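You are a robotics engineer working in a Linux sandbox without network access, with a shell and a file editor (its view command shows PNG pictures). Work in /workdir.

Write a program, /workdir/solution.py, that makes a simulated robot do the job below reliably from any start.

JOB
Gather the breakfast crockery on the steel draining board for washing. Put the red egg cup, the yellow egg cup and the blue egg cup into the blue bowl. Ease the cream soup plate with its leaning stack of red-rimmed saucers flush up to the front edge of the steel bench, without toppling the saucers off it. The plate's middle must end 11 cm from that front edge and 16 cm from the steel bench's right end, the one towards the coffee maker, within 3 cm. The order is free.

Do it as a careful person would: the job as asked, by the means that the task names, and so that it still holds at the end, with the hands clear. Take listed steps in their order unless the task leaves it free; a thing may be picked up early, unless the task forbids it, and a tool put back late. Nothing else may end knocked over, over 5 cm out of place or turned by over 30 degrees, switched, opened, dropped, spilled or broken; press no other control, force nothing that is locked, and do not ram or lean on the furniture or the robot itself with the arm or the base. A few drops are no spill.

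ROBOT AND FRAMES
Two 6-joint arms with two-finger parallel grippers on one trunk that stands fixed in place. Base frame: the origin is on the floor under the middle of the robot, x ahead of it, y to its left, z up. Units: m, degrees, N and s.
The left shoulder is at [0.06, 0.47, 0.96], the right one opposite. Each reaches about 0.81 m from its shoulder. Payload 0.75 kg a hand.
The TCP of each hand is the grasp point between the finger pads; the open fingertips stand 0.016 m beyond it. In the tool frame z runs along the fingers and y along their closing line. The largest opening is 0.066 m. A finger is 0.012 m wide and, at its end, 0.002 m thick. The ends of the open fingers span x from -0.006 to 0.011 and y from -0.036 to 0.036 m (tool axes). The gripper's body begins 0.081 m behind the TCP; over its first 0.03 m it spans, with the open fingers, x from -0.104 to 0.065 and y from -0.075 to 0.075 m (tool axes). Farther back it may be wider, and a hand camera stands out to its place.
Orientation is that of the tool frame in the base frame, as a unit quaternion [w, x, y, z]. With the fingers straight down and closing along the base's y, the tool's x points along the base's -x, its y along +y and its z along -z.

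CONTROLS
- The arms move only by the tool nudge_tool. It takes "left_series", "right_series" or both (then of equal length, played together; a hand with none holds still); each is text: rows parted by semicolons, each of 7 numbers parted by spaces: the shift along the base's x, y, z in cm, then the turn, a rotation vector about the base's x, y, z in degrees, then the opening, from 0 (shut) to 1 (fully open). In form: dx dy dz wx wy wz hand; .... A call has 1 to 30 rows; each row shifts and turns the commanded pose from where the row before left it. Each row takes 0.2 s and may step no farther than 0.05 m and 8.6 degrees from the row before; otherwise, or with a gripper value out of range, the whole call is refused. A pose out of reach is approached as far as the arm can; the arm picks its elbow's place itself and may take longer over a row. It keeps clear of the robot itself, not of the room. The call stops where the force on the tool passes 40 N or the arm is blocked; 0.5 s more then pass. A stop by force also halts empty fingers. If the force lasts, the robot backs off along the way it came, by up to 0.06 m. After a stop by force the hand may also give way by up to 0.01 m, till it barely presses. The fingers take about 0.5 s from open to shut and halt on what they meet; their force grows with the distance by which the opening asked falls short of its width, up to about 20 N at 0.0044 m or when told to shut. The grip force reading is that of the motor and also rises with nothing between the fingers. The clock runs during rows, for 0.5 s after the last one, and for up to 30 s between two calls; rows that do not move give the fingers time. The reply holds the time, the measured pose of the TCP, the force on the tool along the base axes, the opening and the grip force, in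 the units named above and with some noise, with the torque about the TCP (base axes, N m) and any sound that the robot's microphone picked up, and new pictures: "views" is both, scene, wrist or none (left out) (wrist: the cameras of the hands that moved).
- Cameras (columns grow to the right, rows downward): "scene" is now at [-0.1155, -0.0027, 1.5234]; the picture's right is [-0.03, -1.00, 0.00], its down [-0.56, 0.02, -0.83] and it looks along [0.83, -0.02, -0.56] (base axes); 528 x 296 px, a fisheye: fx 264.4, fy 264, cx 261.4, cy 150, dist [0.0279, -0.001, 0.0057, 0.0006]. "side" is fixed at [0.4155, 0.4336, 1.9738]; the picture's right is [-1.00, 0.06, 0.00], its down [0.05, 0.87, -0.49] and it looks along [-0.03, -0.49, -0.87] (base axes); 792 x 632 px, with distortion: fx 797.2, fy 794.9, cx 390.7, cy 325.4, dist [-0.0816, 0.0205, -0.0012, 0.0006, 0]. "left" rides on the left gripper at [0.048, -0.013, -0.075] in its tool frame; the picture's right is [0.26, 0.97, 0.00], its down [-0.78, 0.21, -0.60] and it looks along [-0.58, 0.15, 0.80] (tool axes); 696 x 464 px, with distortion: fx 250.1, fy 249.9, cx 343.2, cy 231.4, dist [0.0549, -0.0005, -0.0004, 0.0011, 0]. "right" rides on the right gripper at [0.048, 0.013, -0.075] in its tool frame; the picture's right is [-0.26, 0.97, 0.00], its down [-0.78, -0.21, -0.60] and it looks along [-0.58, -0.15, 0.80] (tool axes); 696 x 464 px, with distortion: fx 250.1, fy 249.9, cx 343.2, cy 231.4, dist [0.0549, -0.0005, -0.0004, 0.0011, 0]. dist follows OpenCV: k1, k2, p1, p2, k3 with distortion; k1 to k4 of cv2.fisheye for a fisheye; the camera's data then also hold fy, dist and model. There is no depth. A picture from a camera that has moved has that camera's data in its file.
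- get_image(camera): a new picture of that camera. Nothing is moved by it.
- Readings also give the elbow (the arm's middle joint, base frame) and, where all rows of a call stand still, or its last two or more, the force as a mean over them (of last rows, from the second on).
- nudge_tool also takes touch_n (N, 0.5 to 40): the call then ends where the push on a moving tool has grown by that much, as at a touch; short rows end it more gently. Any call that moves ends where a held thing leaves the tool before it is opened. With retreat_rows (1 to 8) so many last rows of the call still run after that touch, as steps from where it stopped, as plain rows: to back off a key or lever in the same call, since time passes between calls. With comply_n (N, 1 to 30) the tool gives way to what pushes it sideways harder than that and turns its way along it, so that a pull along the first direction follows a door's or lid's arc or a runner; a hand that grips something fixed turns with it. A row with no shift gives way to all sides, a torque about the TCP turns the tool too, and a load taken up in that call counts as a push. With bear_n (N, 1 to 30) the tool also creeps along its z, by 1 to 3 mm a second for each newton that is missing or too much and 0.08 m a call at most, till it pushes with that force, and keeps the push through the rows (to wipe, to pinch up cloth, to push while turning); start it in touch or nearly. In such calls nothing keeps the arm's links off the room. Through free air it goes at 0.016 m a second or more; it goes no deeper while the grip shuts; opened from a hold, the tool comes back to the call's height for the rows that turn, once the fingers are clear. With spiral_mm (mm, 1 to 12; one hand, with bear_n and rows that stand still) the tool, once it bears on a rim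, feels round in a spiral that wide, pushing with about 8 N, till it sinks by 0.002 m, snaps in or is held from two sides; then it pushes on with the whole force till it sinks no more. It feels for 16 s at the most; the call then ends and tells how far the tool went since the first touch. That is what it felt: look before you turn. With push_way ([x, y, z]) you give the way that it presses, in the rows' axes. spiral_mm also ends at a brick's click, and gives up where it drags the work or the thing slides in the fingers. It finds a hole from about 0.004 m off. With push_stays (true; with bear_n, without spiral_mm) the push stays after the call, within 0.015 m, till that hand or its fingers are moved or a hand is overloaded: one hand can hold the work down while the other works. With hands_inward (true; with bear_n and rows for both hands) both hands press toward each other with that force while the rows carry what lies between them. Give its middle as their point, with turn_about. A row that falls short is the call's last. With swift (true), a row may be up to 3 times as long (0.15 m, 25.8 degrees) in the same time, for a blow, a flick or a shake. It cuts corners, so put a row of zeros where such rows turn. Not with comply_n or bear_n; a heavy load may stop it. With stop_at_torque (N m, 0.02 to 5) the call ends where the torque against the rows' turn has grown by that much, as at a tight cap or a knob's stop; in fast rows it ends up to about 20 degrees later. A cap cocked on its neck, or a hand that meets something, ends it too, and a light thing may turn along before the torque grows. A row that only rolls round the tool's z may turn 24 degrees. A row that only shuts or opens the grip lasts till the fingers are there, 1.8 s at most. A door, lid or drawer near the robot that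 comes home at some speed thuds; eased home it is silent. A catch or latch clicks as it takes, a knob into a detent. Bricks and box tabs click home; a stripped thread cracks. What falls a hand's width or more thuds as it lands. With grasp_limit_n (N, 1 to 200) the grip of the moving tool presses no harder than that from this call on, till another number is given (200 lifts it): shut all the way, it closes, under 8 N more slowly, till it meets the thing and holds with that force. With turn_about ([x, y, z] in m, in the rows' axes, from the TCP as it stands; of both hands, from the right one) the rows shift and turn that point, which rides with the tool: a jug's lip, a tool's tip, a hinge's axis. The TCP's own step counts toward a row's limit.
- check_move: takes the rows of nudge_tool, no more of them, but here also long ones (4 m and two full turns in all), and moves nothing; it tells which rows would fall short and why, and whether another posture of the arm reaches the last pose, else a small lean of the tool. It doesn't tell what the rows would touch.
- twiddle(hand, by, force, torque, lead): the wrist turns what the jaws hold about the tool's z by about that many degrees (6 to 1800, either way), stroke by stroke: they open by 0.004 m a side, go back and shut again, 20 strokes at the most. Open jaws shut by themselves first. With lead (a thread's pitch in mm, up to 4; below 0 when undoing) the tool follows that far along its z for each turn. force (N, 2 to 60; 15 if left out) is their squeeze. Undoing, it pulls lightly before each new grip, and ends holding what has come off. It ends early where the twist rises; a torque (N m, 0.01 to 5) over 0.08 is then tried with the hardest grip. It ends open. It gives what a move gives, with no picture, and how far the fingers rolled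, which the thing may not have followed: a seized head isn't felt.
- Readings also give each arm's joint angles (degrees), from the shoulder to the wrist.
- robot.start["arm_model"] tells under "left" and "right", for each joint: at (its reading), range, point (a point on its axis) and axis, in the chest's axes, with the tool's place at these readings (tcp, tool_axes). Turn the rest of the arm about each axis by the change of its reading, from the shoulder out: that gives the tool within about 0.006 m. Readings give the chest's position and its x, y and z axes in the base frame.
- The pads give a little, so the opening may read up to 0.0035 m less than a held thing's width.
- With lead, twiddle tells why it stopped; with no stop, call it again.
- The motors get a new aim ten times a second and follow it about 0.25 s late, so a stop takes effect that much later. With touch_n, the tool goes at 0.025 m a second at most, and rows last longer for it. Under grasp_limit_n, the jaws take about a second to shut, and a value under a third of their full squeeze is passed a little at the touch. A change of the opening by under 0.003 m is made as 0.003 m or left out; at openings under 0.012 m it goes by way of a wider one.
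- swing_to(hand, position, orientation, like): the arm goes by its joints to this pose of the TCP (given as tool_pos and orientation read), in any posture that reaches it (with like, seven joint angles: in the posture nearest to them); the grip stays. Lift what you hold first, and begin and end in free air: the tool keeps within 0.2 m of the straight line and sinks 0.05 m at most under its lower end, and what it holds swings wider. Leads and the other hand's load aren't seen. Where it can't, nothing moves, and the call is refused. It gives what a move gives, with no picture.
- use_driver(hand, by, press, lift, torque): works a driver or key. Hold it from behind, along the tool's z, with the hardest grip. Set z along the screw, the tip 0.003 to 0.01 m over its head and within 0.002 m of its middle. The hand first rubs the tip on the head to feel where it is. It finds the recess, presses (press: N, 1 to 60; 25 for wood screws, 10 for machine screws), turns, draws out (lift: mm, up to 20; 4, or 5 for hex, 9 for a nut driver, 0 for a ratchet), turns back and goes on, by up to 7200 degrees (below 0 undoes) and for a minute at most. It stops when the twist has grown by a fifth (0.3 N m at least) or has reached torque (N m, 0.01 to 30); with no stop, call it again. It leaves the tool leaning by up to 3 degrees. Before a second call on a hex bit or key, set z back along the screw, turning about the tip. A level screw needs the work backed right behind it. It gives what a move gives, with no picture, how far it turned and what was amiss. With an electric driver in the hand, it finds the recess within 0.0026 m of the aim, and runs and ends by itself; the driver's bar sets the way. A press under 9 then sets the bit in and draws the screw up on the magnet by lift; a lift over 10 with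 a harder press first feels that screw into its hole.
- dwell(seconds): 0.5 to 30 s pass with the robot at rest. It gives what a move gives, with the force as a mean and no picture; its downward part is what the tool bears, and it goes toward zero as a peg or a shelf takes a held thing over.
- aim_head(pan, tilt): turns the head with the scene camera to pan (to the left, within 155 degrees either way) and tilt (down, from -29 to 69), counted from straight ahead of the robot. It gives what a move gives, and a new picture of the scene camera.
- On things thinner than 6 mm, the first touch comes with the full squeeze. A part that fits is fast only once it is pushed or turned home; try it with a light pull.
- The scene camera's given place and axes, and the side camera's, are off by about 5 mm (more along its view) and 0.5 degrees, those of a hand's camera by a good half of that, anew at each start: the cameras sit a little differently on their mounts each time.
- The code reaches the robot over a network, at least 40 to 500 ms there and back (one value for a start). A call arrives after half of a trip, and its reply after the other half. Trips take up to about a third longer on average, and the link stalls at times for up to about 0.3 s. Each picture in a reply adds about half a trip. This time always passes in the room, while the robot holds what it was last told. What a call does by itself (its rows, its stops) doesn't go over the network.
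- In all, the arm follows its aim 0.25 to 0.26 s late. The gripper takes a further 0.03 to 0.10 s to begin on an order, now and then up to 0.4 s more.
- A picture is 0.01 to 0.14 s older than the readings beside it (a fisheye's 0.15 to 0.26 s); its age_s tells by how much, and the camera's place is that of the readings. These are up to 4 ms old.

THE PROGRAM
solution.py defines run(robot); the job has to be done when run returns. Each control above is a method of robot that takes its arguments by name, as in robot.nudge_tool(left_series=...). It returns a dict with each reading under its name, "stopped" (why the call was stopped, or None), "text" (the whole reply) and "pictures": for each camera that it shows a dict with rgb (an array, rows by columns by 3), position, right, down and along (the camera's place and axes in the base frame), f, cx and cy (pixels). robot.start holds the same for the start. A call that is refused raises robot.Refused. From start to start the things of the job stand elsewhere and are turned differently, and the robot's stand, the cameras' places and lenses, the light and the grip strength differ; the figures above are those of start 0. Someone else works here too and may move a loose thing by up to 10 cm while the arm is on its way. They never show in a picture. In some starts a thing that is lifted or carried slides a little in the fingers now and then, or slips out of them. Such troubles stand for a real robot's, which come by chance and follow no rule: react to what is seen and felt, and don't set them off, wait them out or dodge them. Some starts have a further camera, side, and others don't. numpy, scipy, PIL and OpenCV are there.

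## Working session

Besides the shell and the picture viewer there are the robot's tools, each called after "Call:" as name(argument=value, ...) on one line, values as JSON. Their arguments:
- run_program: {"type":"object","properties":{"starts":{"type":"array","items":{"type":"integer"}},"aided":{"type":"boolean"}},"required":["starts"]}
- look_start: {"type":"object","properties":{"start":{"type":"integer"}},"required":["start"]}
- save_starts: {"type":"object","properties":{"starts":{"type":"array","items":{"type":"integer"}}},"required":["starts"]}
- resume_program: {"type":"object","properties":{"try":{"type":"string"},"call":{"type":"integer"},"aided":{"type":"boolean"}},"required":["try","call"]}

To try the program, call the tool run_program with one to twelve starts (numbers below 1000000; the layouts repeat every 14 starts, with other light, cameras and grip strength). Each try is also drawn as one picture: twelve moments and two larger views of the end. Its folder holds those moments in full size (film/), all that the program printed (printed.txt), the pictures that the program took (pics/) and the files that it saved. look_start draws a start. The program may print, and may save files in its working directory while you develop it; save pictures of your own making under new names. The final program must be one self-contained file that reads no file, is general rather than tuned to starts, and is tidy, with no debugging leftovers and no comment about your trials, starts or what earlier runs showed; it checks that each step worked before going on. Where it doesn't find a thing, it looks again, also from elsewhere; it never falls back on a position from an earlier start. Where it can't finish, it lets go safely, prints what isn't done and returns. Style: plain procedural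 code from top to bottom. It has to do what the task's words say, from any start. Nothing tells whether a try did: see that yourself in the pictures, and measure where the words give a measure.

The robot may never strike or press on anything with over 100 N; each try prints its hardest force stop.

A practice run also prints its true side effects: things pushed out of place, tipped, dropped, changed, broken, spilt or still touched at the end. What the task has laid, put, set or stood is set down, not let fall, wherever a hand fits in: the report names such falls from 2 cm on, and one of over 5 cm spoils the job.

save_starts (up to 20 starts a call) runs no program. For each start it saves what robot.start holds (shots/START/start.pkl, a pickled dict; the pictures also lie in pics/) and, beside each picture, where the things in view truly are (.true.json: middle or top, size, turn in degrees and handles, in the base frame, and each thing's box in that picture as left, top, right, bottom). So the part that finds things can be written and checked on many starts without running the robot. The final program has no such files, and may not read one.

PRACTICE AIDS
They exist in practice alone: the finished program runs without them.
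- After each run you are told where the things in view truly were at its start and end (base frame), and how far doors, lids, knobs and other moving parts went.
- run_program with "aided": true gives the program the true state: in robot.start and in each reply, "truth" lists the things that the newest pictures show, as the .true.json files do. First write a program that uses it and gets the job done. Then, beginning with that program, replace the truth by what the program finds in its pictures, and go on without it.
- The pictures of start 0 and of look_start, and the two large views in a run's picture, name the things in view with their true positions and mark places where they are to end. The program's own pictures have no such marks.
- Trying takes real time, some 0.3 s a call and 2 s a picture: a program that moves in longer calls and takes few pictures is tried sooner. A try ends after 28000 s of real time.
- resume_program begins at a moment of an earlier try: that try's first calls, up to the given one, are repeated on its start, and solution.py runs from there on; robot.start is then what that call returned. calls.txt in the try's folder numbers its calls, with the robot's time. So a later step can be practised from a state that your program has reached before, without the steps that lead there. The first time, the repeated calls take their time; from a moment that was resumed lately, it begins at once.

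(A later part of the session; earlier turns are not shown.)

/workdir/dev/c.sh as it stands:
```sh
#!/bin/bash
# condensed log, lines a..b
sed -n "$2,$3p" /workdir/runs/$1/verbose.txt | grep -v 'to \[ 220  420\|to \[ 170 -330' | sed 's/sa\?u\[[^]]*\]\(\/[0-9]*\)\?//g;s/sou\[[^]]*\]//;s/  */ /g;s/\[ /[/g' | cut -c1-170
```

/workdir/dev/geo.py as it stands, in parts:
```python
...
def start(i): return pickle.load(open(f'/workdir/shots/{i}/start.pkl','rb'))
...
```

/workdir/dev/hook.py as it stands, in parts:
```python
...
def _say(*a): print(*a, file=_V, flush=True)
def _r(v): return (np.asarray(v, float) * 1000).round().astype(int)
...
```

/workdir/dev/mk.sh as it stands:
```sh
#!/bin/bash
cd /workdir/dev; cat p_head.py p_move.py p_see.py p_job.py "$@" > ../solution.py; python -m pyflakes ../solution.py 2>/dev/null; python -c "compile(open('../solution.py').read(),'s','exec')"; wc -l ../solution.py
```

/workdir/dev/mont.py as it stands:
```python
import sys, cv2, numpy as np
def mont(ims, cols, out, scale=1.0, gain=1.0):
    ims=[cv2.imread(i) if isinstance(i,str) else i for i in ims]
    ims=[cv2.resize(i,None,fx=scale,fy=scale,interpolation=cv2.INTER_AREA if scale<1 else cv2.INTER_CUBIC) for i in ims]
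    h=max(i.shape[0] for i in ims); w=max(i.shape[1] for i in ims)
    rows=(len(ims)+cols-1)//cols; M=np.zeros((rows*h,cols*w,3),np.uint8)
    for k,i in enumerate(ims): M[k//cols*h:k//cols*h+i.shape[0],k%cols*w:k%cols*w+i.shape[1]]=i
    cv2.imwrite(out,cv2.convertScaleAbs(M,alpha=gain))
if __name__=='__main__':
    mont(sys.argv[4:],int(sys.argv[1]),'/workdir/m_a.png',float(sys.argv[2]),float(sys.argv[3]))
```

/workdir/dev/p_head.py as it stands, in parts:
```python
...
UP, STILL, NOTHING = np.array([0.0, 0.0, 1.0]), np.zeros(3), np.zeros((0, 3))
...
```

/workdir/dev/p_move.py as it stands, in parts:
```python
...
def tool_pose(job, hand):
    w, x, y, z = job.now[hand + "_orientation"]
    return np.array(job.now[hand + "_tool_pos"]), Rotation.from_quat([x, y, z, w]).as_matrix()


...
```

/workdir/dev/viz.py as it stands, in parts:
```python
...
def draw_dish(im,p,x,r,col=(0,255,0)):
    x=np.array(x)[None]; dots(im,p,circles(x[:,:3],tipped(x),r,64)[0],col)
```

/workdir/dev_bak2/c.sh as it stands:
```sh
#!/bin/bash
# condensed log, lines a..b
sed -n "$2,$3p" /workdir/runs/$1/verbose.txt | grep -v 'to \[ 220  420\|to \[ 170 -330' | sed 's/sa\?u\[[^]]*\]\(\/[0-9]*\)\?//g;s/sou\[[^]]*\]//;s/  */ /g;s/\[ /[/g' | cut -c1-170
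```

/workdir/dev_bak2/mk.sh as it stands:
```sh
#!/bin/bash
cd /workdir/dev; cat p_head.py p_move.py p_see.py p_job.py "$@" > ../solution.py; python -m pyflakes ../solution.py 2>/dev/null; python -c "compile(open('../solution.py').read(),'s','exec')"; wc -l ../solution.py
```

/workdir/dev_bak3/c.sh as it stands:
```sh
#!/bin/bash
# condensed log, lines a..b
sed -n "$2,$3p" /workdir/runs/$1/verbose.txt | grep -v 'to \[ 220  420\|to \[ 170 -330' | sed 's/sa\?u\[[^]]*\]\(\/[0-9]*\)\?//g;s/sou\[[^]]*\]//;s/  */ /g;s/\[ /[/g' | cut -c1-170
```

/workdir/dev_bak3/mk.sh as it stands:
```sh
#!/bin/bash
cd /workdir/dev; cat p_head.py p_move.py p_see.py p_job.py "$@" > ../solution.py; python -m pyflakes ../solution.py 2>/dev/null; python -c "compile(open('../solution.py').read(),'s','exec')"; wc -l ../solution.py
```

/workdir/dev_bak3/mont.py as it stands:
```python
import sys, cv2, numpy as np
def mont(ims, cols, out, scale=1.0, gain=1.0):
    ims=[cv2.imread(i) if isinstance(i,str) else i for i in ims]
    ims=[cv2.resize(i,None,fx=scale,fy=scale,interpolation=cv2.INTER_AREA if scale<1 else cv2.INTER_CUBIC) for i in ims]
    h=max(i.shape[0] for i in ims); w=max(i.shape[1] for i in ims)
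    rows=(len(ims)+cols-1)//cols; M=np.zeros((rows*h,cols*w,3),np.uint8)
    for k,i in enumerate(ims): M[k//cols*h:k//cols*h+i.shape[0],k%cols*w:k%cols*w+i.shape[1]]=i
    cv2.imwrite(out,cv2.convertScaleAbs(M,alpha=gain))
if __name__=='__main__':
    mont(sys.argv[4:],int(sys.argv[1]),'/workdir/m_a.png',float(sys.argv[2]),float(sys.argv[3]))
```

```bash
cd /workdir/dev; cat > hook_drop.py <<'E'

# ---- fault injection (practice only)
_send = send_rows; _F = {'done': set(), 'n': {}, 'rng': None}
def send_rows(job, hand, rows):
    arm = job.arms[hand]
    if _F['rng'] is None: _F['rng'] = np.random.default_rng(int(job.robot.start['pictures']['scene']['rgb'].sum()))
    if arm.load and arm.load.colour not in _F['done'] and len(rows) > 2:
        c = arm.load.colour
        if c not in _F['n']: _F['n'][c] = _F['rng'].choice([0, 1, 1, 1, 1])
        if _F['n'][c] == 0:
            _F['done'].add(c); k = _F['rng'].integers(0, len(rows))
            text = ';'.join(' '.join('%.4f' % v for v in [*100 * s, *w, 0.76 if i >= k else 0]) for i, (s, w) in enumerate(rows))
            job.now = job.robot.nudge_tool(**{hand + '_series': text}, views='none')
            _say('  DROP', c, k, len(rows), _r(tool_pose(job, hand)[0]))
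            return _send(job, hand, [(STILL, STILL)] * 6)
        _F['n'][c] -= 1
    return _send(job, hand, rows)
ROUNDS = 16
E
./mk.sh hook.py hook_drop.py
```

```text
1121 ../solution.py
```

Call:
run_program(starts=[20,21,22,23,24,25,26,27], aided=true)

```text
start 20: the program ran to its end; ended at 368 s after 193 calls; force stops 0; side effects: none; picture: runs/017_start20/film.png
truly, at the start (base frame, m): egg cup middle [0.414, -0.16, 0.92], turned -127.0 degrees; bowl middle [0.588, 0.014, 0.932], turned 141.0 degrees; egg cup middle [0.43, 0.026, 0.92], turned -71.0 degrees; egg cup middle [0.406, -0.072, 0.92], turned 74.0 degrees; soup plate middle [0.6, -0.2, 0.92], turned -90.0 degrees; steel draining board top [0.55, -0.13, 0.9], turned -90.0 degrees; coffee maker switch middle [0.524, -0.436, 1.01], turned to -0.0 degrees (shut 0.0, open 24.0); small jar middle [0.43, -0.428, 0.851], turned -90.0 degrees; saucer middle [0.605, -0.211, 0.925], turned -90.0 degrees; saucer middle [0.6, -0.206, 0.916], turned -90.0 degrees; coffee maker middle [0.504, -0.555, 1.076], turned -136.0 degrees; filter holder middle [0.444, -0.621, 1.15], turned -116.0 degrees; coffee maker water arm with the filter lid middle [0.465, -0.6, 1.228], turned to 0.0 degrees (shut 0.0, open 75.0)
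truly, at the end (base frame, m): egg cup middle [0.547, -0.019, 0.956], turned -101.0 degrees; bowl middle [0.569, 0.011, 0.932], turned 153.0 degrees; egg cup middle [0.583, 0.006, 0.924], turned -45.0 degrees; egg cup middle [0.545, 0.025, 0.941], turned 93.0 degrees; soup plate middle [0.448, -0.191, 0.92], turned -89.0 degrees; steel draining board top [0.55, -0.13, 0.9], turned -90.0 degrees; saucer middle [0.453, -0.202, 0.925], turned -91.0 degrees; saucer middle [0.449, -0.198, 0.916], turned -91.0 degrees; coffee maker switch middle [0.524, -0.436, 1.01], turned to -0.0 degrees (shut 0.0, open 24.0); filter holder middle [0.444, -0.621, 1.15], turned -116.0 degrees; coffee maker water arm with the filter lid middle [0.465, -0.6, 1.228], turned to 0.0 degrees (shut 0.0, open 75.0); small jar middle [0.43, -0.428, 0.851], turned -90.0 degrees; coffee jug middle [0.446, -0.628, 1.024], turned -104.0 degrees; coffee maker middle [0.504, -0.555, 1.076], turned -136.0 degrees
truly, parts that move: coffee maker switch turns from 0 (shut) to 24 (open) degrees: -0 at the start, -0 to -0 on the way, -0 at the end; coffee maker water arm with the filter lid turns from 0 (shut) to 75 (open) degrees: 0 at the start, 0 to 0 on the way, 0 at the end; dishwasher power button slides from 0 (shut) to 4 (open) mm: -0 at the start, -0 to -0 on the way, -0 at the end; pull-out bread board slides from 0 (shut) to 320 (open) mm: 0 at the start, 0 to 0 on the way, 0 at the end; top sink bench drawer slides from 0 (shut) to 380 (open) mm: 0 at the start, 0 to 0 on the way, 0 at the end; second sink bench drawer slides from 0 (shut) to 380 (open) mm: 0 at the start, 0 to 0 on the way, 0 at the end; tap spout turns from -50 (shut) to 50 (open) degrees: 18 at the start, 18 to 18 on the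 way, 18 at the end; tap lever turns from 0 (shut) to 25 (open) degrees: -0 at the start, -0 to -0 on the way, -0 at the end
Setback: the red egg cup slipped out of the fingers
Setback: the yellow egg cup slipped out of the fingers
Setback: the blue egg cup slipped out of the fingers
Done.

start 21: the program ran to its end; ended at 344 s after 185 calls; force stops 0; side effects: none; picture: runs/017_start21/film.png
truly, at the start (base frame, m): egg cup middle [0.341, -0.132, 0.92], turned 156.0 degrees; bowl middle [0.472, 0.133, 0.932], turned 88.0 degrees; egg cup middle [0.335, 0.123, 0.92], turned 13.0 degrees; egg cup middle [0.408, -0.053, 0.92], turned 94.0 degrees; soup plate middle [0.55, -0.1, 0.92], turned -90.0 degrees; steel draining board top [0.5, -0.03, 0.9], turned -90.0 degrees; coffee maker switch middle [0.474, -0.336, 1.01], turned to -0.0 degrees (shut 0.0, open 24.0); saucer middle [0.555, -0.111, 0.925], turned -90.0 degrees; saucer middle [0.55, -0.106, 0.916], turned -90.0 degrees; small jar middle [0.38, -0.328, 0.851], turned -90.0 degrees; coffee maker middle [0.454, -0.455, 1.076], turned -136.0 degrees; filter holder middle [0.394, -0.521, 1.15], turned -116.0 degrees; coffee maker water arm with the filter lid middle [0.415, -0.5, 1.228], turned to 0.0 degrees (shut 0.0, open 75.0); pull-out bread board middle [0.541, -0.046, 0.836], slid to 0.0 (shut 0.0, open 0.32); coffee jug middle [0.396, -0.528, 1.024], turned -104.0 degrees
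truly, at the end (base frame, m): egg cup middle [0.473, 0.17, 0.943], turned 141.0 degrees; bowl middle [0.474, 0.141, 0.932], turned 92.0 degrees; egg cup middle [0.492, 0.134, 0.928], turned -8.0 degrees; egg cup middle [0.451, 0.131, 0.939], turned 123.0 degrees; soup plate middle [0.397, -0.094, 0.92], turned -91.0 degrees; steel draining board top [0.5, -0.03, 0.9], turned -90.0 degrees; filter holder middle [0.394, -0.521, 1.15], turned -116.0 degrees; coffee maker water arm with the filter lid middle [0.415, -0.5, 1.228], turned to 0.0 degrees (shut 0.0, open 75.0); coffee jug middle [0.396, -0.528, 1.024], turned -104.0 degrees; coffee maker switch middle [0.474, -0.336, 1.01], turned to -0.0 degrees (shut 0.0, open 24.0); coffee maker middle [0.454, -0.455, 1.076], turned -136.0 degrees; small jar middle [0.38, -0.328, 0.851], turned -90.0 degrees; saucer middle [0.407, -0.104, 0.925], turned -91.0 degrees; saucer middle [0.403, -0.1, 0.917], turned -91.0 degrees; dishwasher power button middle [0.296, -0.333, 0.757], slid to -0.0 (shut 0.0, open 0.004); dishwasher start button middle [0.296, -0.405, 0.757], slid to -0.0 (shut 0.0, open 0.004)
truly, parts that move: coffee maker switch turns from 0 (shut) to 24 (open) degrees: -0 at the start, -0 to -0 on the way, -0 at the end; coffee maker water arm with the filter lid turns from 0 (shut) to 75 (open) degrees: 0 at the start, 0 to 0 on the way, 0 at the end; pull-out bread board slides from 0 (shut) to 320 (open) mm: 0 at the start, 0 to 0 on the way, 0 at the end; dishwasher power button slides from 0 (shut) to 4 (open) mm: -0 at the start, -0 to -0 on the way, -0 at the end; dishwasher start button slides from 0 (shut) to 4 (open) mm: -0 at the start, -0 to -0 on the way, -0 at the end; coffee maker tank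 lid turns from 0 (shut) to 105 (open) degrees: 100 at the start, 100 to 100 on the way, 100 at the end; kettle switch turns from 0 (shut) to 14 (open) degrees: 0 at the start, 0 to 0 on the way, 0 at the end; top sink bench drawer slides from 0 (shut) to 380 (open) mm: 0 at the start, 0 to 0 on the way, 0 at the end
Setback: the red egg cup slipped out of the fingers
Setback: the yellow egg cup slipped out of the fingers
Setback: the blue egg cup slipped out of the fingers
Done.

start 22: the program ran to its end; ended at 340 s after 174 calls; force stops 0; side effects: egg cup was let fall 2 cm into its place; picture: runs/017_start22/film.png
truly, at the start (base frame, m): egg cup middle [0.325, -0.041, 0.92], turned 28.0 degrees; bowl middle [0.425, 0.097, 0.932], turned -94.0 degrees; egg cup middle [0.277, 0.134, 0.92], turned 80.0 degrees; egg cup middle [0.278, 0.061, 0.92], turned 44.0 degrees; soup plate middle [0.5, -0.1, 0.92], turned -90.0 degrees; steel draining board top [0.45, -0.03, 0.9], turned -90.0 degrees; coffee maker switch middle [0.424, -0.336, 1.01], turned to -0.0 degrees (shut 0.0, open 24.0); saucer middle [0.505, -0.111, 0.925], turned -90.0 degrees; saucer middle [0.5, -0.106, 0.916], turned -90.0 degrees; small jar middle [0.33, -0.328, 0.851], turned -90.0 degrees; coffee maker middle [0.404, -0.455, 1.076], turned -136.0 degrees; pull-out bread board middle [0.491, -0.047, 0.836], slid to 0.0 (shut 0.0, open 0.32); coffee maker water arm with the filter lid middle [0.365, -0.5, 1.228], turned to 0.0 degrees (shut 0.0, open 75.0); filter holder middle [0.344, -0.521, 1.15], turned -116.0 degrees; coffee maker tank lid middle [0.526, -0.438, 1.274], turned to 100.0 degrees (shut 0.0, open 105.0); coffee jug middle [0.346, -0.528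, 1.024], turned -104.0 degrees
truly, at the end (base frame, m): egg cup middle [0.401, 0.055, 0.946], turned -44.0 degrees; bowl middle [0.419, 0.084, 0.932], turned -95.0 degrees; egg cup middle [0.44, 0.079, 0.93], turned 90.0 degrees; egg cup middle [0.401, 0.096, 0.935], turned 87.0 degrees; soup plate middle [0.347, -0.092, 0.92], turned -91.0 degrees; steel draining board top [0.45, -0.03, 0.9], turned -90.0 degrees; filter holder middle [0.344, -0.521, 1.15], turned -116.0 degrees; coffee maker water arm with the filter lid middle [0.365, -0.5, 1.228], turned to 0.0 degrees (shut 0.0, open 75.0); coffee maker switch middle [0.424, -0.336, 1.01], turned to -0.0 degrees (shut 0.0, open 24.0); coffee jug middle [0.346, -0.528, 1.024], turned -104.0 degrees; coffee maker middle [0.404, -0.455, 1.076], turned -136.0 degrees; saucer middle [0.354, -0.1, 0.925], turned -90.0 degrees; saucer middle [0.349, -0.096, 0.916], turned -90.0 degrees; coffee maker tank lid middle [0.526, -0.438, 1.274], turned to 100.0 degrees (shut 0.0, open 105.0); kettle switch middle [0.318, -0.432, 1.536], turned to 0.0 degrees (shut 0.0, open 14.0); dishwasher power button middle [0.246, -0.333, 0.757], slid to -0.0 (shut 0.0, open 0.004)
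truly, parts that move: coffee maker switch turns from 0 (shut) to 24 (open) degrees: -0 at the start, -0 to -0 on the way, -0 at the end; pull-out bread board slides from 0 (shut) to 320 (open) mm: 0 at the start, 0 to 0 on the way, 0 at the end; coffee maker water arm with the filter lid turns from 0 (shut) to 75 (open) degrees: 0 at the start, 0 to 0 on the way, 0 at the end; coffee maker tank lid turns from 0 (shut) to 105 (open) degrees: 100 at the start, 100 to 100 on the way, 100 at the end; dishwasher power button slides from 0 (shut) to 4 (open) mm: -0 at the start, -0 to -0 on the way, -0 at the end; dishwasher start button slides from 0 (shut) to 4 (open) mm: -0 at the start, -0 to -0 on the way, -0 at the end; kettle switch turns from 0 (shut) to 14 (open) degrees: 0 at the start, 0 to 0 on the way, 0 at the end; top sink bench drawer slides from 0 (shut) to 380 (open) mm: 0 at the start, 0 to 0 on the way, 0 at the end
Setback: the red egg cup slipped out of the fingers
Setback: the yellow egg cup slipped out of the fingers
Setback: the blue egg cup slipped out of the fingers
Done.

start 23: the program ran to its end; ended at 320 s after 177 calls; force stops 0; side effects: none; picture: runs/017_start23/film.png
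truly, at the start (base frame, m): egg cup middle [0.337, -0.098, 0.92], turned -121.0 degrees; bowl middle [0.529, 0.15, 0.932], turned 93.0 degrees; egg cup middle [0.381, 0.192, 0.92], turned -17.0 degrees; egg cup middle [0.397, -0.003, 0.92], turned 26.0 degrees; soup plate middle [0.55, -0.05, 0.92], turned -90.0 degrees; steel draining board top [0.5, 0.02, 0.9], turned -90.0 degrees; coffee maker switch middle [0.474, -0.286, 1.01], turned to -0.0 degrees (shut 0.0, open 24.0); saucer middle [0.555, -0.061, 0.925], turned -90.0 degrees; saucer middle [0.55, -0.056, 0.916], turned -90.0 degrees; small jar middle [0.38, -0.278, 0.851], turned -90.0 degrees; coffee maker middle [0.454, -0.405, 1.076], turned -136.0 degrees; filter holder middle [0.394, -0.471, 1.15], turned -116.0 degrees; coffee maker water arm with the filter lid middle [0.415, -0.45, 1.228], turned to 0.0 degrees (shut 0.0, open 75.0); pull-out bread board middle [0.541, 0.003, 0.836], slid to 0.0 (shut 0.0, open 0.32); coffee jug middle [0.396, -0.478, 1.024], turned -104.0 degrees; dishwasher power button middle [0.296, -0.283, 0.757], slid to -0.0 (shut 0.0, open 0.004)
truly, at the end (base frame, m): egg cup middle [0.501, 0.125, 0.946], turned -93.0 degrees; bowl middle [0.52, 0.149, 0.932], turned 93.0 degrees; egg cup middle [0.536, 0.146, 0.926], turned -10.0 degrees; egg cup middle [0.502, 0.171, 0.942], turned 32.0 degrees; soup plate middle [0.398, -0.033, 0.92], turned -89.0 degrees; steel draining board top [0.5, 0.02, 0.9], turned -90.0 degrees; filter holder middle [0.394, -0.471, 1.15], turned -116.0 degrees; coffee maker water arm with the filter lid middle [0.415, -0.45, 1.228], turned to 0.0 degrees (shut 0.0, open 75.0); coffee jug middle [0.396, -0.478, 1.024], turned -104.0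 degrees; coffee maker switch middle [0.474, -0.286, 1.01], turned to -0.0 degrees (shut 0.0, open 24.0); coffee maker middle [0.454, -0.405, 1.076], turned -136.0 degrees; small jar middle [0.38, -0.278, 0.851], turned -90.0 degrees; coffee maker tank lid middle [0.576, -0.388, 1.274], turned to 100.0 degrees (shut 0.0, open 105.0); kettle switch middle [0.368, -0.382, 1.536], turned to 0.0 degrees (shut 0.0, open 14.0); dishwasher start button middle [0.296, -0.355, 0.757], slid to -0.0 (shut 0.0, open 0.004); dishwasher power button middle [0.296, -0.283, 0.757], slid to -0.0 (shut 0.0, open 0.004)
truly, parts that move: coffee maker switch turns from 0 (shut) to 24 (open) degrees: -0 at the start, -0 to -0 on the way, -0 at the end; coffee maker water arm with the filter lid turns from 0 (shut) to 75 (open) degrees: 0 at the start, 0 to 0 on the way, 0 at the end; pull-out bread board slides from 0 (shut) to 320 (open) mm: 0 at the start, 0 to 0 on the way, 0 at the end; dishwasher power button slides from 0 (shut) to 4 (open) mm: -0 at the start, -0 to -0 on the way, -0 at the end; dishwasher start button slides from 0 (shut) to 4 (open) mm: -0 at the start, -0 to -0 on the way, -0 at the end; coffee maker tank lid turns from 0 (shut) to 105 (open) degrees: 100 at the start, 100 to 100 on the way, 100 at the end; kettle switch turns from 0 (shut) to 14 (open) degrees: 0 at the start, 0 to 0 on the way, 0 at the end; top sink bench drawer slides from 0 (shut) to 380 (open) mm: 0 at the start, 0 to 0 on the way, 0 at the end
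Setback: the red egg cup slipped out of the fingers
Setback: the yellow egg cup slipped out of the fingers
Setback: the blue egg cup slipped out of the fingers
Done.

start 24: the program ran to its end; ended at 383 s after 210 calls; force stops 0; side effects: none; picture: runs/017_start24/film.png
truly, at the start (base frame, m): egg cup middle [0.354, -0.152, 0.92], turned 106.0 degrees; bowl middle [0.621, 0.074, 0.932], turned 72.0 degrees; egg cup middle [0.487, 0.067, 0.92], turned -11.0 degrees; egg cup middle [0.368, -0.03, 0.92], turned -76.0 degrees; soup plate middle [0.55, -0.15, 0.92], turned -90.0 degrees; steel draining board top [0.5, -0.08, 0.9], turned -90.0 degrees; coffee maker switch middle [0.474, -0.386, 1.01], turned to -0.0 degrees (shut 0.0, open 24.0); saucer middle [0.555, -0.161, 0.925], turned -90.0 degrees; saucer middle [0.55, -0.156, 0.916], turned -90.0 degrees; small jar middle [0.38, -0.378, 0.851], turned -90.0 degrees; pull-out bread board middle [0.541, -0.096, 0.836], slid to 0.0 (shut 0.0, open 0.32); coffee maker middle [0.454, -0.505, 1.076], turned -136.0 degrees; filter holder middle [0.394, -0.571, 1.15], turned -116.0 degrees; coffee maker water arm with the filter lid middle [0.415, -0.55, 1.228], turned to 0.0 degrees (shut 0.0, open 75.0)
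truly, at the end (base frame, m): egg cup middle [0.584, 0.07, 0.939], turned 128.0 degrees; bowl middle [0.603, 0.086, 0.932], turned 87.0 degrees; egg cup middle [0.625, 0.08, 0.93], turned 12.0 degrees; egg cup middle [0.599, 0.112, 0.94], turned -130.0 degrees; soup plate middle [0.388, -0.143, 0.92], turned -91.0 degrees; steel draining board top [0.5, -0.08, 0.9], turned -90.0 degrees; filter holder middle [0.394, -0.571, 1.15], turned -116.0 degrees; coffee maker water arm with the filter lid middle [0.415, -0.55, 1.228], turned to 0.0 degrees (shut 0.0, open 75.0); coffee maker switch middle [0.474, -0.386, 1.01], turned to -0.0 degrees (shut 0.0, open 24.0); coffee jug middle [0.396, -0.578, 1.024], turned -104.0 degrees; saucer middle [0.398, -0.149, 0.925], turned -85.0 degrees; saucer middle [0.394, -0.145, 0.916], turned -86.0 degrees; small jar middle [0.38, -0.378, 0.851], turned -90.0 degrees; coffee maker middle [0.454, -0.505, 1.076], turned -136.0 degrees; dishwasher power button middle [0.296, -0.383, 0.757], slid to -0.0 (shut 0.0, open 0.004); dishwasher start button middle [0.296, -0.455, 0.757], slid to -0.0 (shut 0.0, open 0.004)
truly, parts that move: coffee maker switch turns from 0 (shut) to 24 (open) degrees: -0 at the start, -0 to -0 on the way, -0 at the end; pull-out bread board slides from 0 (shut) to 320 (open) mm: 0 at the start, 0 to 0 on the way, 0 at the end; coffee maker water arm with the filter lid turns from 0 (shut) to 75 (open) degrees: 0 at the start, 0 to 0 on the way, 0 at the end; dishwasher power button slides from 0 (shut) to 4 (open) mm: -0 at the start, -0 to -0 on the way, -0 at the end; dishwasher start button slides from 0 (shut) to 4 (open) mm: -0 at the start, -0 to -0 on the way, -0 at the end; top sink bench drawer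 slides from 0 (shut) to 380 (open) mm: 0 at the start, 0 to 0 on the way, 0 at the end; second sink bench drawer slides from 0 (shut) to 380 (open) mm: 0 at the start, 0 to 0 on the way, 0 at the end; tap spout turns from -50 (shut) to 50 (open) degrees: 18 at the start, 18 to 18 on the way, 18 at the end
Setback: the yellow egg cup slipped out of the fingers
Setback: the red egg cup slipped out of the fingers
Setback: the yellow egg cup slipped out of the fingers
Setback: the bench with the plate and the bowl is not to be seen
Setback: the yellow egg cup is not where it was
Setback: the blue egg cup slipped out of the fingers
Done.

start 25: the program ran to its end; ended at 308 s after 181 calls; force stops 0; side effects: none; picture: runs/017_start25/film.png
truly, at the start (base frame, m): egg cup middle [0.34, -0.259, 0.92], turned -143.0 degrees; bowl middle [0.504, 0.085, 0.932], turned -178.0 degrees; egg cup middle [0.322, 0.094, 0.92], turned 155.0 degrees; egg cup middle [0.389, -0.117, 0.92], turned -105.0 degrees; soup plate middle [0.55, -0.15, 0.92], turned -90.0 degrees; steel draining board top [0.5, -0.08, 0.9], turned -90.0 degrees; coffee maker switch middle [0.474, -0.386, 1.01], turned to -0.0 degrees (shut 0.0, open 24.0); saucer middle [0.555, -0.161, 0.925], turned -90.0 degrees; saucer middle [0.55, -0.156, 0.916], turned -90.0 degrees; small jar middle [0.38, -0.378, 0.851], turned -90.0 degrees; coffee maker middle [0.454, -0.505, 1.076], turned -136.0 degrees; filter holder middle [0.394, -0.571, 1.15], turned -116.0 degrees; coffee maker water arm with the filter lid middle [0.415, -0.55, 1.228], turned to 0.0 degrees (shut 0.0, open 75.0); coffee jug middle [0.396, -0.578, 1.024], turned -104.0 degrees; pull-out bread board middle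 [0.541, -0.096, 0.836], slid to 0.0 (shut 0.0, open 0.32); coffee maker tank lid middle [0.576, -0.488, 1.274], turned to 100.0 degrees (shut 0.0, open 105.0)
truly, at the end (base frame, m): egg cup middle [0.476, 0.061, 0.952], turned -100.0 degrees; bowl middle [0.501, 0.086, 0.932], turned 176.0 degrees; egg cup middle [0.516, 0.078, 0.927], turned 112.0 degrees; egg cup middle [0.487, 0.108, 0.936], turned -99.0 degrees; soup plate middle [0.399, -0.138, 0.92], turned -91.0 degrees; steel draining board top [0.5, -0.08, 0.9], turned -90.0 degrees; filter holder middle [0.394, -0.571, 1.15], turned -116.0 degrees; coffee maker water arm with the filter lid middle [0.415, -0.55, 1.228], turned to 0.0 degrees (shut 0.0, open 75.0); coffee maker switch middle [0.474, -0.386, 1.01], turned to -0.0 degrees (shut 0.0, open 24.0); coffee jug middle [0.396, -0.578, 1.024], turned -104.0 degrees; small jar middle [0.38, -0.378, 0.851], turned -90.0 degrees; saucer middle [0.406, -0.14, 0.924], turned -83.0 degrees; coffee maker middle [0.454, -0.505, 1.076], turned -136.0 degrees; saucer middle [0.404, -0.138, 0.916], turned -83.0 degrees; dishwasher power button middle [0.296, -0.383, 0.757], slid to -0.0 (shut 0.0, open 0.004); dishwasher start button middle [0.296, -0.455, 0.757], slid to -0.0 (shut 0.0, open 0.004)
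truly, parts that move: coffee maker switch turns from 0 (shut) to 24 (open) degrees: -0 at the start, -0 to -0 on the way, -0 at the end; coffee maker water arm with the filter lid turns from 0 (shut) to 75 (open) degrees: 0 at the start, 0 to 0 on the way, 0 at the end; pull-out bread board slides from 0 (shut) to 320 (open) mm: 0 at the start, 0 to 0 on the way, 0 at the end; coffee maker tank lid turns from 0 (shut) to 105 (open) degrees: 100 at the start, 100 to 100 on the way, 100 at the end; dishwasher power button slides from 0 (shut) to 4 (open) mm: -0 at the start, -0 to -0 on the way, -0 at the end; dishwasher start button slides from 0 (shut) to 4 (open) mm: -0 at the start, -0 to -0 on the way, -0 at the end; top sink bench drawer slides from 0 (shut) to 380 (open) mm: 0 at the start, 0 to 0 on the way, 0 at the end; second sink bench drawer slides from 0 (shut) to 380 (open) mm: 0 at the start, 0 to 0 on the way, 0 at the end
Setback: the red egg cup slipped out of the fingers
Setback: the yellow egg cup slipped out of the fingers
Setback: the blue egg cup slipped out of the fingers
Done.

start 26: the program ran to its end; ended at 342 s after 175 calls; force stops 0; side effects: none; picture: runs/017_start26/film.png
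truly, at the start (base frame, m): egg cup middle [0.345, -0.101, 0.92], turned -177.0 degrees; bowl middle [0.578, 0.078, 0.932], turned -78.0 degrees; egg cup middle [0.33, 0.105, 0.92], turned 120.0 degrees; egg cup middle [0.451, 0.021, 0.92], turned 72.0 degrees; soup plate middle [0.55, -0.15, 0.92], turned -90.0 degrees; steel draining board top [0.5, -0.08, 0.9], turned -90.0 degrees; coffee maker switch middle [0.474, -0.386, 1.01], turned to -0.0 degrees (shut 0.0, open 24.0); saucer middle [0.555, -0.161, 0.925], turned -90.0 degrees; saucer middle [0.55, -0.156, 0.916], turned -90.0 degrees; small jar middle [0.38, -0.378, 0.851], turned -90.0 degrees; coffee maker middle [0.454, -0.505, 1.076], turned -136.0 degrees; coffee maker water arm with the filter lid middle [0.415, -0.55, 1.228], turned to 0.0 degrees (shut 0.0, open 75.0); filter holder middle [0.394, -0.571, 1.15], turned -116.0 degrees; pull-out bread board middle [0.541, -0.097, 0.836], slid to 0.0 (shut 0.0, open 0.32); coffee jug middle [0.396, -0.578, 1.024], turned -104.0 degrees; coffee maker tank lid middle [0.576, -0.488, 1.274], turned to 100.0 degrees (shut 0.0, open 105.0)
truly, at the end (base frame, m): egg cup middle [0.551, 0.096, 0.942], turned -152.0 degrees; bowl middle [0.572, 0.079, 0.932], turned -88.0 degrees; egg cup middle [0.587, 0.075, 0.925], turned 124.0 degrees; egg cup middle [0.551, 0.051, 0.956], turned 104.0 degrees; soup plate middle [0.401, -0.138, 0.92], turned -91.0 degrees; steel draining board top [0.5, -0.08, 0.9], turned -90.0 degrees; filter holder middle [0.394, -0.571, 1.15], turned -116.0 degrees; coffee maker water arm with the filter lid middle [0.415, -0.55, 1.228], turned to 0.0 degrees (shut 0.0, open 75.0); coffee maker switch middle [0.474,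 -0.386, 1.01], turned to -0.0 degrees (shut 0.0, open 24.0); coffee jug middle [0.396, -0.578, 1.024], turned -104.0 degrees; small jar middle [0.38, -0.378, 0.851], turned -90.0 degrees; coffee maker middle [0.454, -0.505, 1.076], turned -136.0 degrees; saucer middle [0.41, -0.142, 0.924], turned -84.0 degrees; saucer middle [0.407, -0.14, 0.917], turned -85.0 degrees; dishwasher power button middle [0.296, -0.383, 0.757], slid to -0.0 (shut 0.0, open 0.004); dishwasher start button middle [0.296, -0.455, 0.757], slid to -0.0 (shut 0.0, open 0.004)
truly, parts that move: coffee maker switch turns from 0 (shut) to 24 (open) degrees: -0 at the start, -0 to -0 on the way, -0 at the end; coffee maker water arm with the filter lid turns from 0 (shut) to 75 (open) degrees: 0 at the start, 0 to 0 on the way, 0 at the end; pull-out bread board slides from 0 (shut) to 320 (open) mm: 0 at the start, 0 to 0 on the way, 0 at the end; coffee maker tank lid turns from 0 (shut) to 105 (open) degrees: 100 at the start, 100 to 100 on the way, 100 at the end; dishwasher power button slides from 0 (shut) to 4 (open) mm: -0 at the start, -0 to -0 on the way, -0 at the end; dishwasher start button slides from 0 (shut) to 4 (open) mm: -0 at the start, -0 to -0 on the way, -0 at the end; top sink bench drawer slides from 0 (shut) to 380 (open) mm: 0 at the start, 0 to 0 on the way, 0 at the end; second sink bench drawer slides from 0 (shut) to 380 (open) mm: 0 at the start, 0 to 0 on the way, 0 at the end
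Setback: the red egg cup slipped out of the fingers
Setback: the yellow egg cup slipped out of the fingers
Setback: the blue egg cup slipped out of the fingers
Done.

start 27: the program ran to its end; ended at 345 s after 174 calls; force stops 0; side effects: egg cup was dropped, not set down; egg cup was let fall 8 cm into its place; picture: runs/017_start27/film.png
truly, at the start (base frame, m): egg cup middle [0.322, -0.136, 0.92], turned -68.0 degrees; bowl middle [0.582, 0.118, 0.932], turned -81.0 degrees; egg cup middle [0.331, 0.157, 0.92], turned -137.0 degrees; egg cup middle [0.371, 0.07, 0.92], turned 168.0 degrees; soup plate middle [0.55, -0.1, 0.92], turned -90.0 degrees; steel draining board top [0.5, -0.03, 0.9], turned -90.0 degrees; coffee maker switch middle [0.474, -0.336, 1.01], turned to -0.0 degrees (shut 0.0, open 24.0); saucer middle [0.555, -0.111, 0.925], turned -90.0 degrees; saucer middle [0.55, -0.106, 0.916], turned -90.0 degrees; small jar middle [0.38, -0.328, 0.851], turned -90.0 degrees; coffee maker middle [0.454, -0.455, 1.076], turned -136.0 degrees; pull-out bread board middle [0.541, -0.047, 0.836], slid to 0.0 (shut 0.0, open 0.32); filter holder middle [0.394, -0.521, 1.15], turned -116.0 degrees; coffee maker water arm with the filter lid middle [0.415, -0.5, 1.228], turned to 0.0 degrees (shut 0.0, open 75.0)
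truly, at the end (base frame, m): egg cup middle [0.562, 0.082, 0.943], turned -37.0 degrees; bowl middle [0.574, 0.108, 0.932], turned -76.0 degrees; egg cup middle [0.591, 0.109, 0.929], turned -130.0 degrees; egg cup middle [0.554, 0.124, 0.939], turned -176.0 degrees; soup plate middle [0.392, -0.096, 0.92], turned -95.0 degrees; steel draining board top [0.5, -0.03, 0.9], turned -90.0 degrees; filter holder middle [0.394, -0.521, 1.15], turned -116.0 degrees; coffee maker water arm with the filter lid middle [0.415, -0.5, 1.228], turned to 0.0 degrees (shut 0.0, open 75.0); coffee jug middle [0.396, -0.528, 1.024], turned -104.0 degrees; coffee maker switch middle [0.474, -0.336, 1.01], turned to -0.0 degrees (shut 0.0, open 24.0); coffee maker middle [0.454, -0.455, 1.076], turned -136.0 degrees; saucer middle [0.401, -0.101, 0.924], turned -85.0 degrees; saucer middle [0.397, -0.097, 0.916], turned -85.0 degrees; dishwasher power button middle [0.296, -0.333, 0.757], slid to -0.0 (shut 0.0, open 0.004); dishwasher start button middle [0.296, -0.405, 0.757], slid to -0.0 (shut 0.0, open 0.004); kettle switch middle [0.368, -0.432, 1.536], turned to 0.0 degrees (shut 0.0, open 14.0)
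truly, parts that move: coffee maker switch turns from 0 (shut) to 24 (open) degrees: -0 at the start, -0 to -0 on the way, -0 at the end; pull-out bread board slides from 0 (shut) to 320 (open) mm: 0 at the start, 0 to 0 on the way, 0 at the end; coffee maker water arm with the filter lid turns from 0 (shut) to 75 (open) degrees: 0 at the start, 0 to 0 on the way, 0 at the end; dishwasher power button slides from 0 (shut) to 4 (open) mm: -0 at the start, -0 to -0 on the way, -0 at the end; dishwasher start button slides from 0 (shut) to 4 (open) mm: -0 at the start, -0 to -0 on the way, -0 at the end; coffee maker tank lid turns from 0 (shut) to 105 (open) degrees: 100 at the start, 100 to 100 on the way, 100 at the end; kettle switch turns from 0 (shut) to 14 (open) degrees: 0 at the start, 0 to 0 on the way, 0 at the end; top sink bench drawer slides from 0 (shut) to 380 (open) mm: 0 at the start, 0 to 0 on the way, 0 at the end
Setback: the red egg cup slipped out of the fingers
Setback: the yellow egg cup slipped out of the fingers
Setback: the blue egg cup slipped out of the fingers
Setback: the fingers missed the plate's rim
Done.
```

```bash
cd /workdir/dev; for s in 20 21 22 23 24 25 26 27; do echo == $s; awk '/DROP/{d=$0} d!="" && /look .* scene/{print d " -> " $0; d=""}' ../runs/017_start$s/verbose.txt | sed 's/sa\?u\[[^]]*\]\(\/[0-9]*\)\?//g;s/sou\[[^]]*\]//;s/  */ /g;s/\[ /[/g;s/look [0-9]* scene//;s/egg//g' | cut -c1-150; done; echo; n=$(grep -n 'scene False' ../runs/017_start24/verbose.txt | head -1 | cut -d: -f1); ./c.sh 017_start24 $((n-1)) $((n+26)); echo; n=$(grep -n '^slide_plate' ../runs/017_start27/verbose.txt | head -1 | cut -d: -f1); sed -n "$n,$((n+24))p" ../runs/017_start27/verbose.txt | sed 's/egg\[[^]]*\]\(\/[0-9]*\)\?//g;s/sau\[[^]]*\]\(\/[0-9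]*\)\?//g;s/bow\[[^]]*\]//;s/  */ /g'
```

```text
== 20
 DROP red 1 12 [551 43 1023] ->  [414 -160 920] bow[588 14 932] [429 -1 920] [406 -72 920] 
 DROP yellow 3 6 [411 -65 1032] ->  [414 -160 920] bow[582 16 932] [590 15 924] [410 -70 920] 
 DROP blue 0 6 [404 -14 1012] ->  [406 -164 920] bow[574 19 932] [588 13 925]/1 [550 31 941]/15 
== 21
 DROP red 1 5 [459 156 1029] ->  [341 -132 920] bow[472 133 932] [387 134 920] [408 -53 920] 
 DROP yellow 2 9 [465 155 1036] ->  [341 -132 920] bow[476 133 932] [488 129 924] [414 0 920] 
 DROP blue 6 13 [460 154 1033] ->  [385 -6 920] bow[472 131 932] [488 129 926]/6 [447 128 940]/5 
== 22
 DROP red 0 6 [411 105 1031] ->  [325 -41 920] bow[425 97 932] [276 134 920] [278 61 920] 
 DROP yellow 0 6 [412 100 1037] ->  [325 -41 920] bow[427 95 932] [439 89 924] [280 60 920] 
 DROP blue 5 7 [412 98 1036] ->  [336 17 921]/86 bow[424 94 932] [441 88 927]/9 [403 103 937]/12 
== 23
 DROP red 4 8 [500 174 1027] ->  [337 -98 920] bow[529 150 932] [399 195 920] [397 -3 920] 
 DROP yellow 6 9 [501 172 1028] ->  [337 -98 920] bow[529 150 932] [540 146 924] [433 81 920] 
 DROP blue 5 13 [499 174 1018] ->  [381 14 920] bow[527 152 932] [541 147 925]/3 [506 168 941]/6 
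== 24
 DROP yellow 7 11 [601 101 1035] ->  [354 -152 920] bow[621 74 932] [480 74 920] [517 48 920] 
 DROP red 3 6 [482 72 1027] ->  [354 -152 920] bow[621 74 932] [480 72 920] [517 48 920] 
 DROP blue 5 6 [359 -18 1008] ->  [355 -41 920] bow[623 79 932] [633 67 927]/8 [615 103 939]/4 
== 25
 DROP red 5 7 [479 103 1031] ->  [340 -259 920] bow[504 85 932] [420 68 920] [389 -117 920] 
 DROP yellow 1 11 [480 108 1042] ->  [340 -259 920] bow[507 88 932] [517 81 924] [389 -113 920] 
 DROP blue 7 10 [340 -17 1008] ->  [337 -92 920] bow[502 88 932] [515 78 926]/7 [486 107 936]/40 
== 26
 DROP red 2 6 [325 96 1024] ->  [345 -101 920] bow[578 78 932] [326 117 920] [451 21 920] 
 DROP yellow 1 6 [552 111 1044] ->  [345 -101 920] bow[577 81 932] [589 77 924] [495 -4 920] 
 DROP blue 5 6 [342 -110 1030] ->  [334 -111 920] bow[577 81 932] [589 77 924] [495 -4 920] 
== 27
 DROP red 9 10 [559 142 1028] ->  [322 -136 920] bow[582 118 932] [590 112 924]/180 [371 70 920] 
 DROP yellow 3 8 [544 134 1030] ->  [322 -136 920] bow[582 118 932] [590 112 924]/180 [466 101 920] 
 DROP blue 5 7 [323 -138 1027] ->  [324 -139 920] bow[577 119 932] [591 113 928]/167 [554 126 938]/13 

 look 20 scene egg[354 -152 920] bow[623 73 932] egg[634 70 924] egg[509 17 920] 
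 scene False [300 -311] {'plate': [658, 101], 'bowl': [645, 70], 'blue': [365, -158]} [0.11, 0.88, 0.85] {'red'} way 
 look 21 scene egg[354 -152 920] bow[623 73 932] egg[634 70 924] egg[509 17 920] 
 scene False [301 -312] {'plate': [661, 99], 'bowl': [645, 70], 'blue': [365, -158]} [0.11, 0.88, 0.85] {'red'} way 
 look 22 scene egg[354 -152 920] bow[623 73 932] egg[634 70 924] egg[509 17 920] 
 scene False [294 -309] {'plate': [660, 102], 'bowl': [645, 70], 'blue': [365, -158]} [0.11, 0.88, 0.85] {'red'} way 
 look 23 scene egg[354 -152 920] bow[623 73 932] egg[634 70 924] egg[509 17 920] 
 scene False [299 -311] {'plate': [662, 101], 'bowl': [645, 70], 'blue': [365, -158]} [0.11, 0.88, 0.85] {'red'} way 
 look 24 scene egg[354 -152 920] bow[623 73 932] egg[634 70 924] egg[509 17 920] 
 scene True [301 -312] {'plate': [585, -165], 'bowl': [647, 69], 'yellow': [529, 11], 'blue': [367, -160]} [0.07, 0.85, 0.75] {'red'} way [-174 13]
pick_cup left yellow 35
 l t177 to [484 55 1036] tilt35 err [-2 1 -14] F20 w65.9 
 l t178 to [484 55 1036] tilt35 err [2 -3 -3] F9 w65.9 
 look 25 left egg[354 -152 920] bow[623 73 932] egg[634 70 924] egg[509 17 920] 
 cup yellow [507 18 926] [-1. 1.] 1.07 err [-2 1 6]
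 l t180 to [485 40 992] tilt35 err [-1 1 2] F8 w65.9 
 look 26 left egg[354 -152 920] bow[623 73 932] egg[634 70 924] egg[436 65 920] 
 cup yellow [0 0 0] [0. 0.] 0.00 err [-354 152 -920]
 cup yellow [632 -22 931] [1. 1.] 0.10 err [-2 -92 7]
 cup yellow [637 -26 920] [-67. 34.] 0.30 err [3 -96 -4]
 !! the yellow egg cup is not where it was
 l t183 to [484 41 1025] tilt35 err [1 -1 0] F9 w65.9 
 look 27 scene egg[354 -152 920] bow[623 73 932] egg[634 70 924] egg[436 65 920] 
 scene True [296 -310] {'plate': [566, -158], 'bowl': [648, 70], 'yellow': [452, 63], 'blue': [366, -159]} [0.12, 0.84, 0.84] {'red'} way [-159 8]
pick_cup left yellow 35
 l t194 to [409 108 1036] tilt35 err [-4 3 -6] F14 w65.9 
 look 28 left egg[354 -152 920] bow[623 73 932] egg[634 70 924] egg[436 65 920] 

slide_plate
 r t277 to [ 405 -126 1040] tilt55 err [ 0 -1 -10] F17 w65.9 
 look 35 right sou[ 550 -100 920] 
 camera right [ 2 0 -7] skew [0. 0. 0.]
 dish plate [ 544 -106 952] [-1. 3.] 1.02 err [-6 -6 12]
 r t280 to [ 405 -101 992] tilt55 err [ 4 -1 -8] F16 w65.9 
 look 36 right sou[ 550 -100 920] 
 camera right [ 2 0 -7] skew [-0. -1. 2.]
 dish plate [543 -98 952] [-1. 2.] 1.05 err [-7 2 12]
 r t284 to [443 -95 962] tilt55 err [-2 0 -9] F17 w44.1 
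 lowered t284 [443 -95 952] err [-2 0 1] 
 r t290 to [406 -93 979] tilt55 err [ 1 0 -6] F19 w44.1 
 !! the fingers missed the plate's rim
 r t292 to [ 407 -92 1025] tilt55 err [ 0 0 -1] F9 w44.1 
 r t296 to [ 170 -330 1150] tilt0 err [ 1 2 10] F10 w44.1 
 look 37 scene sou[ 552 -101 920]
 scene True [ 293 -255] {'plate': [558, -103], 'bowl': [585, 113]} [0.01, 0.14, 0.18] {'yellow', 'blue', 'red'} way [-156 8]
slide_plate
 r t304 to [ 407 -125 1040] tilt55 err [-2 -3 -9] F16 w65.9 
 look 38 right sou[ 552 -101 920] 
 camera right [ 2 1 -8] skew [-1. -2. 2.]
 dish plate [555 -92 945] [-1. 2.] 1.44 err [3 9 5]
 r t307 to [415 -85 985] tilt55 err [ 1 -2 -3] F17 w65.9 
 look 39 right sou[ 552 -101 920] 
 camera right [ 2 0 -7] skew [-2. -3. 3.]
```

```bash
cd /workdir/dev; cat viz.py | head -30; cat > t21.py <<'E'
import sys
exec(open('/workdir/dev/p_head.py').read()+open('/workdir/dev/p_move.py').read()+open('/workdir/dev/p_see.py').read()+open('/workdir/dev/viz.py').read())
import pickle
from mont import mont
ims=[]
L=pickle.load(open('/workdir/runs/017_start24/log.pkl','rb'))
for k in (20,24):
    ims.append(cv2.resize(L[k]['pic']['rgb'][30:204,130:391,::-1],(696,464),interpolation=cv2.INTER_CUBIC))
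L=pickle.load(open('/workdir/runs/017_start27/log.pkl','rb'))
for k in (36,39):
    p=L[k]['pic']; im=p['rgb'][...,::-1].copy(); x=[f for f in L[k]['fits'] if f[0]=='dish'][0][2]
    draw_dish(im,p,x,0.105,(255,0,255)); ims.append(im)
mont(ims,2,'/workdir/m_a.png',0.9)
E
python t21.py
```

```text
def dots(im,p,P,col=(0,255,0)):
    for u,v in project(p,P).reshape(-1,2):
        if abs(u)<3000 and abs(v)<3000: cv2.circle(im,(int(round(u*8)),int(round(v*8))),6,col,-1,cv2.LINE_AA,3)
def draw_cup(im,p,x,col=(0,255,0)):
    x=np.array(x)[None]; a=tipped(x); dots(im,p,cup_outlines(p['position'],x[:,:3],a)[0],col); dots(im,p,circles(x[:,:3]+a*0.02,a,CUP_TOP-CUP_WALL,24)[0],col)
def draw_dish(im,p,x,r,col=(0,255,0)):
    x=np.array(x)[None]; dots(im,p,circles(x[:,:3],tipped(x),r,64)[0],col)
```

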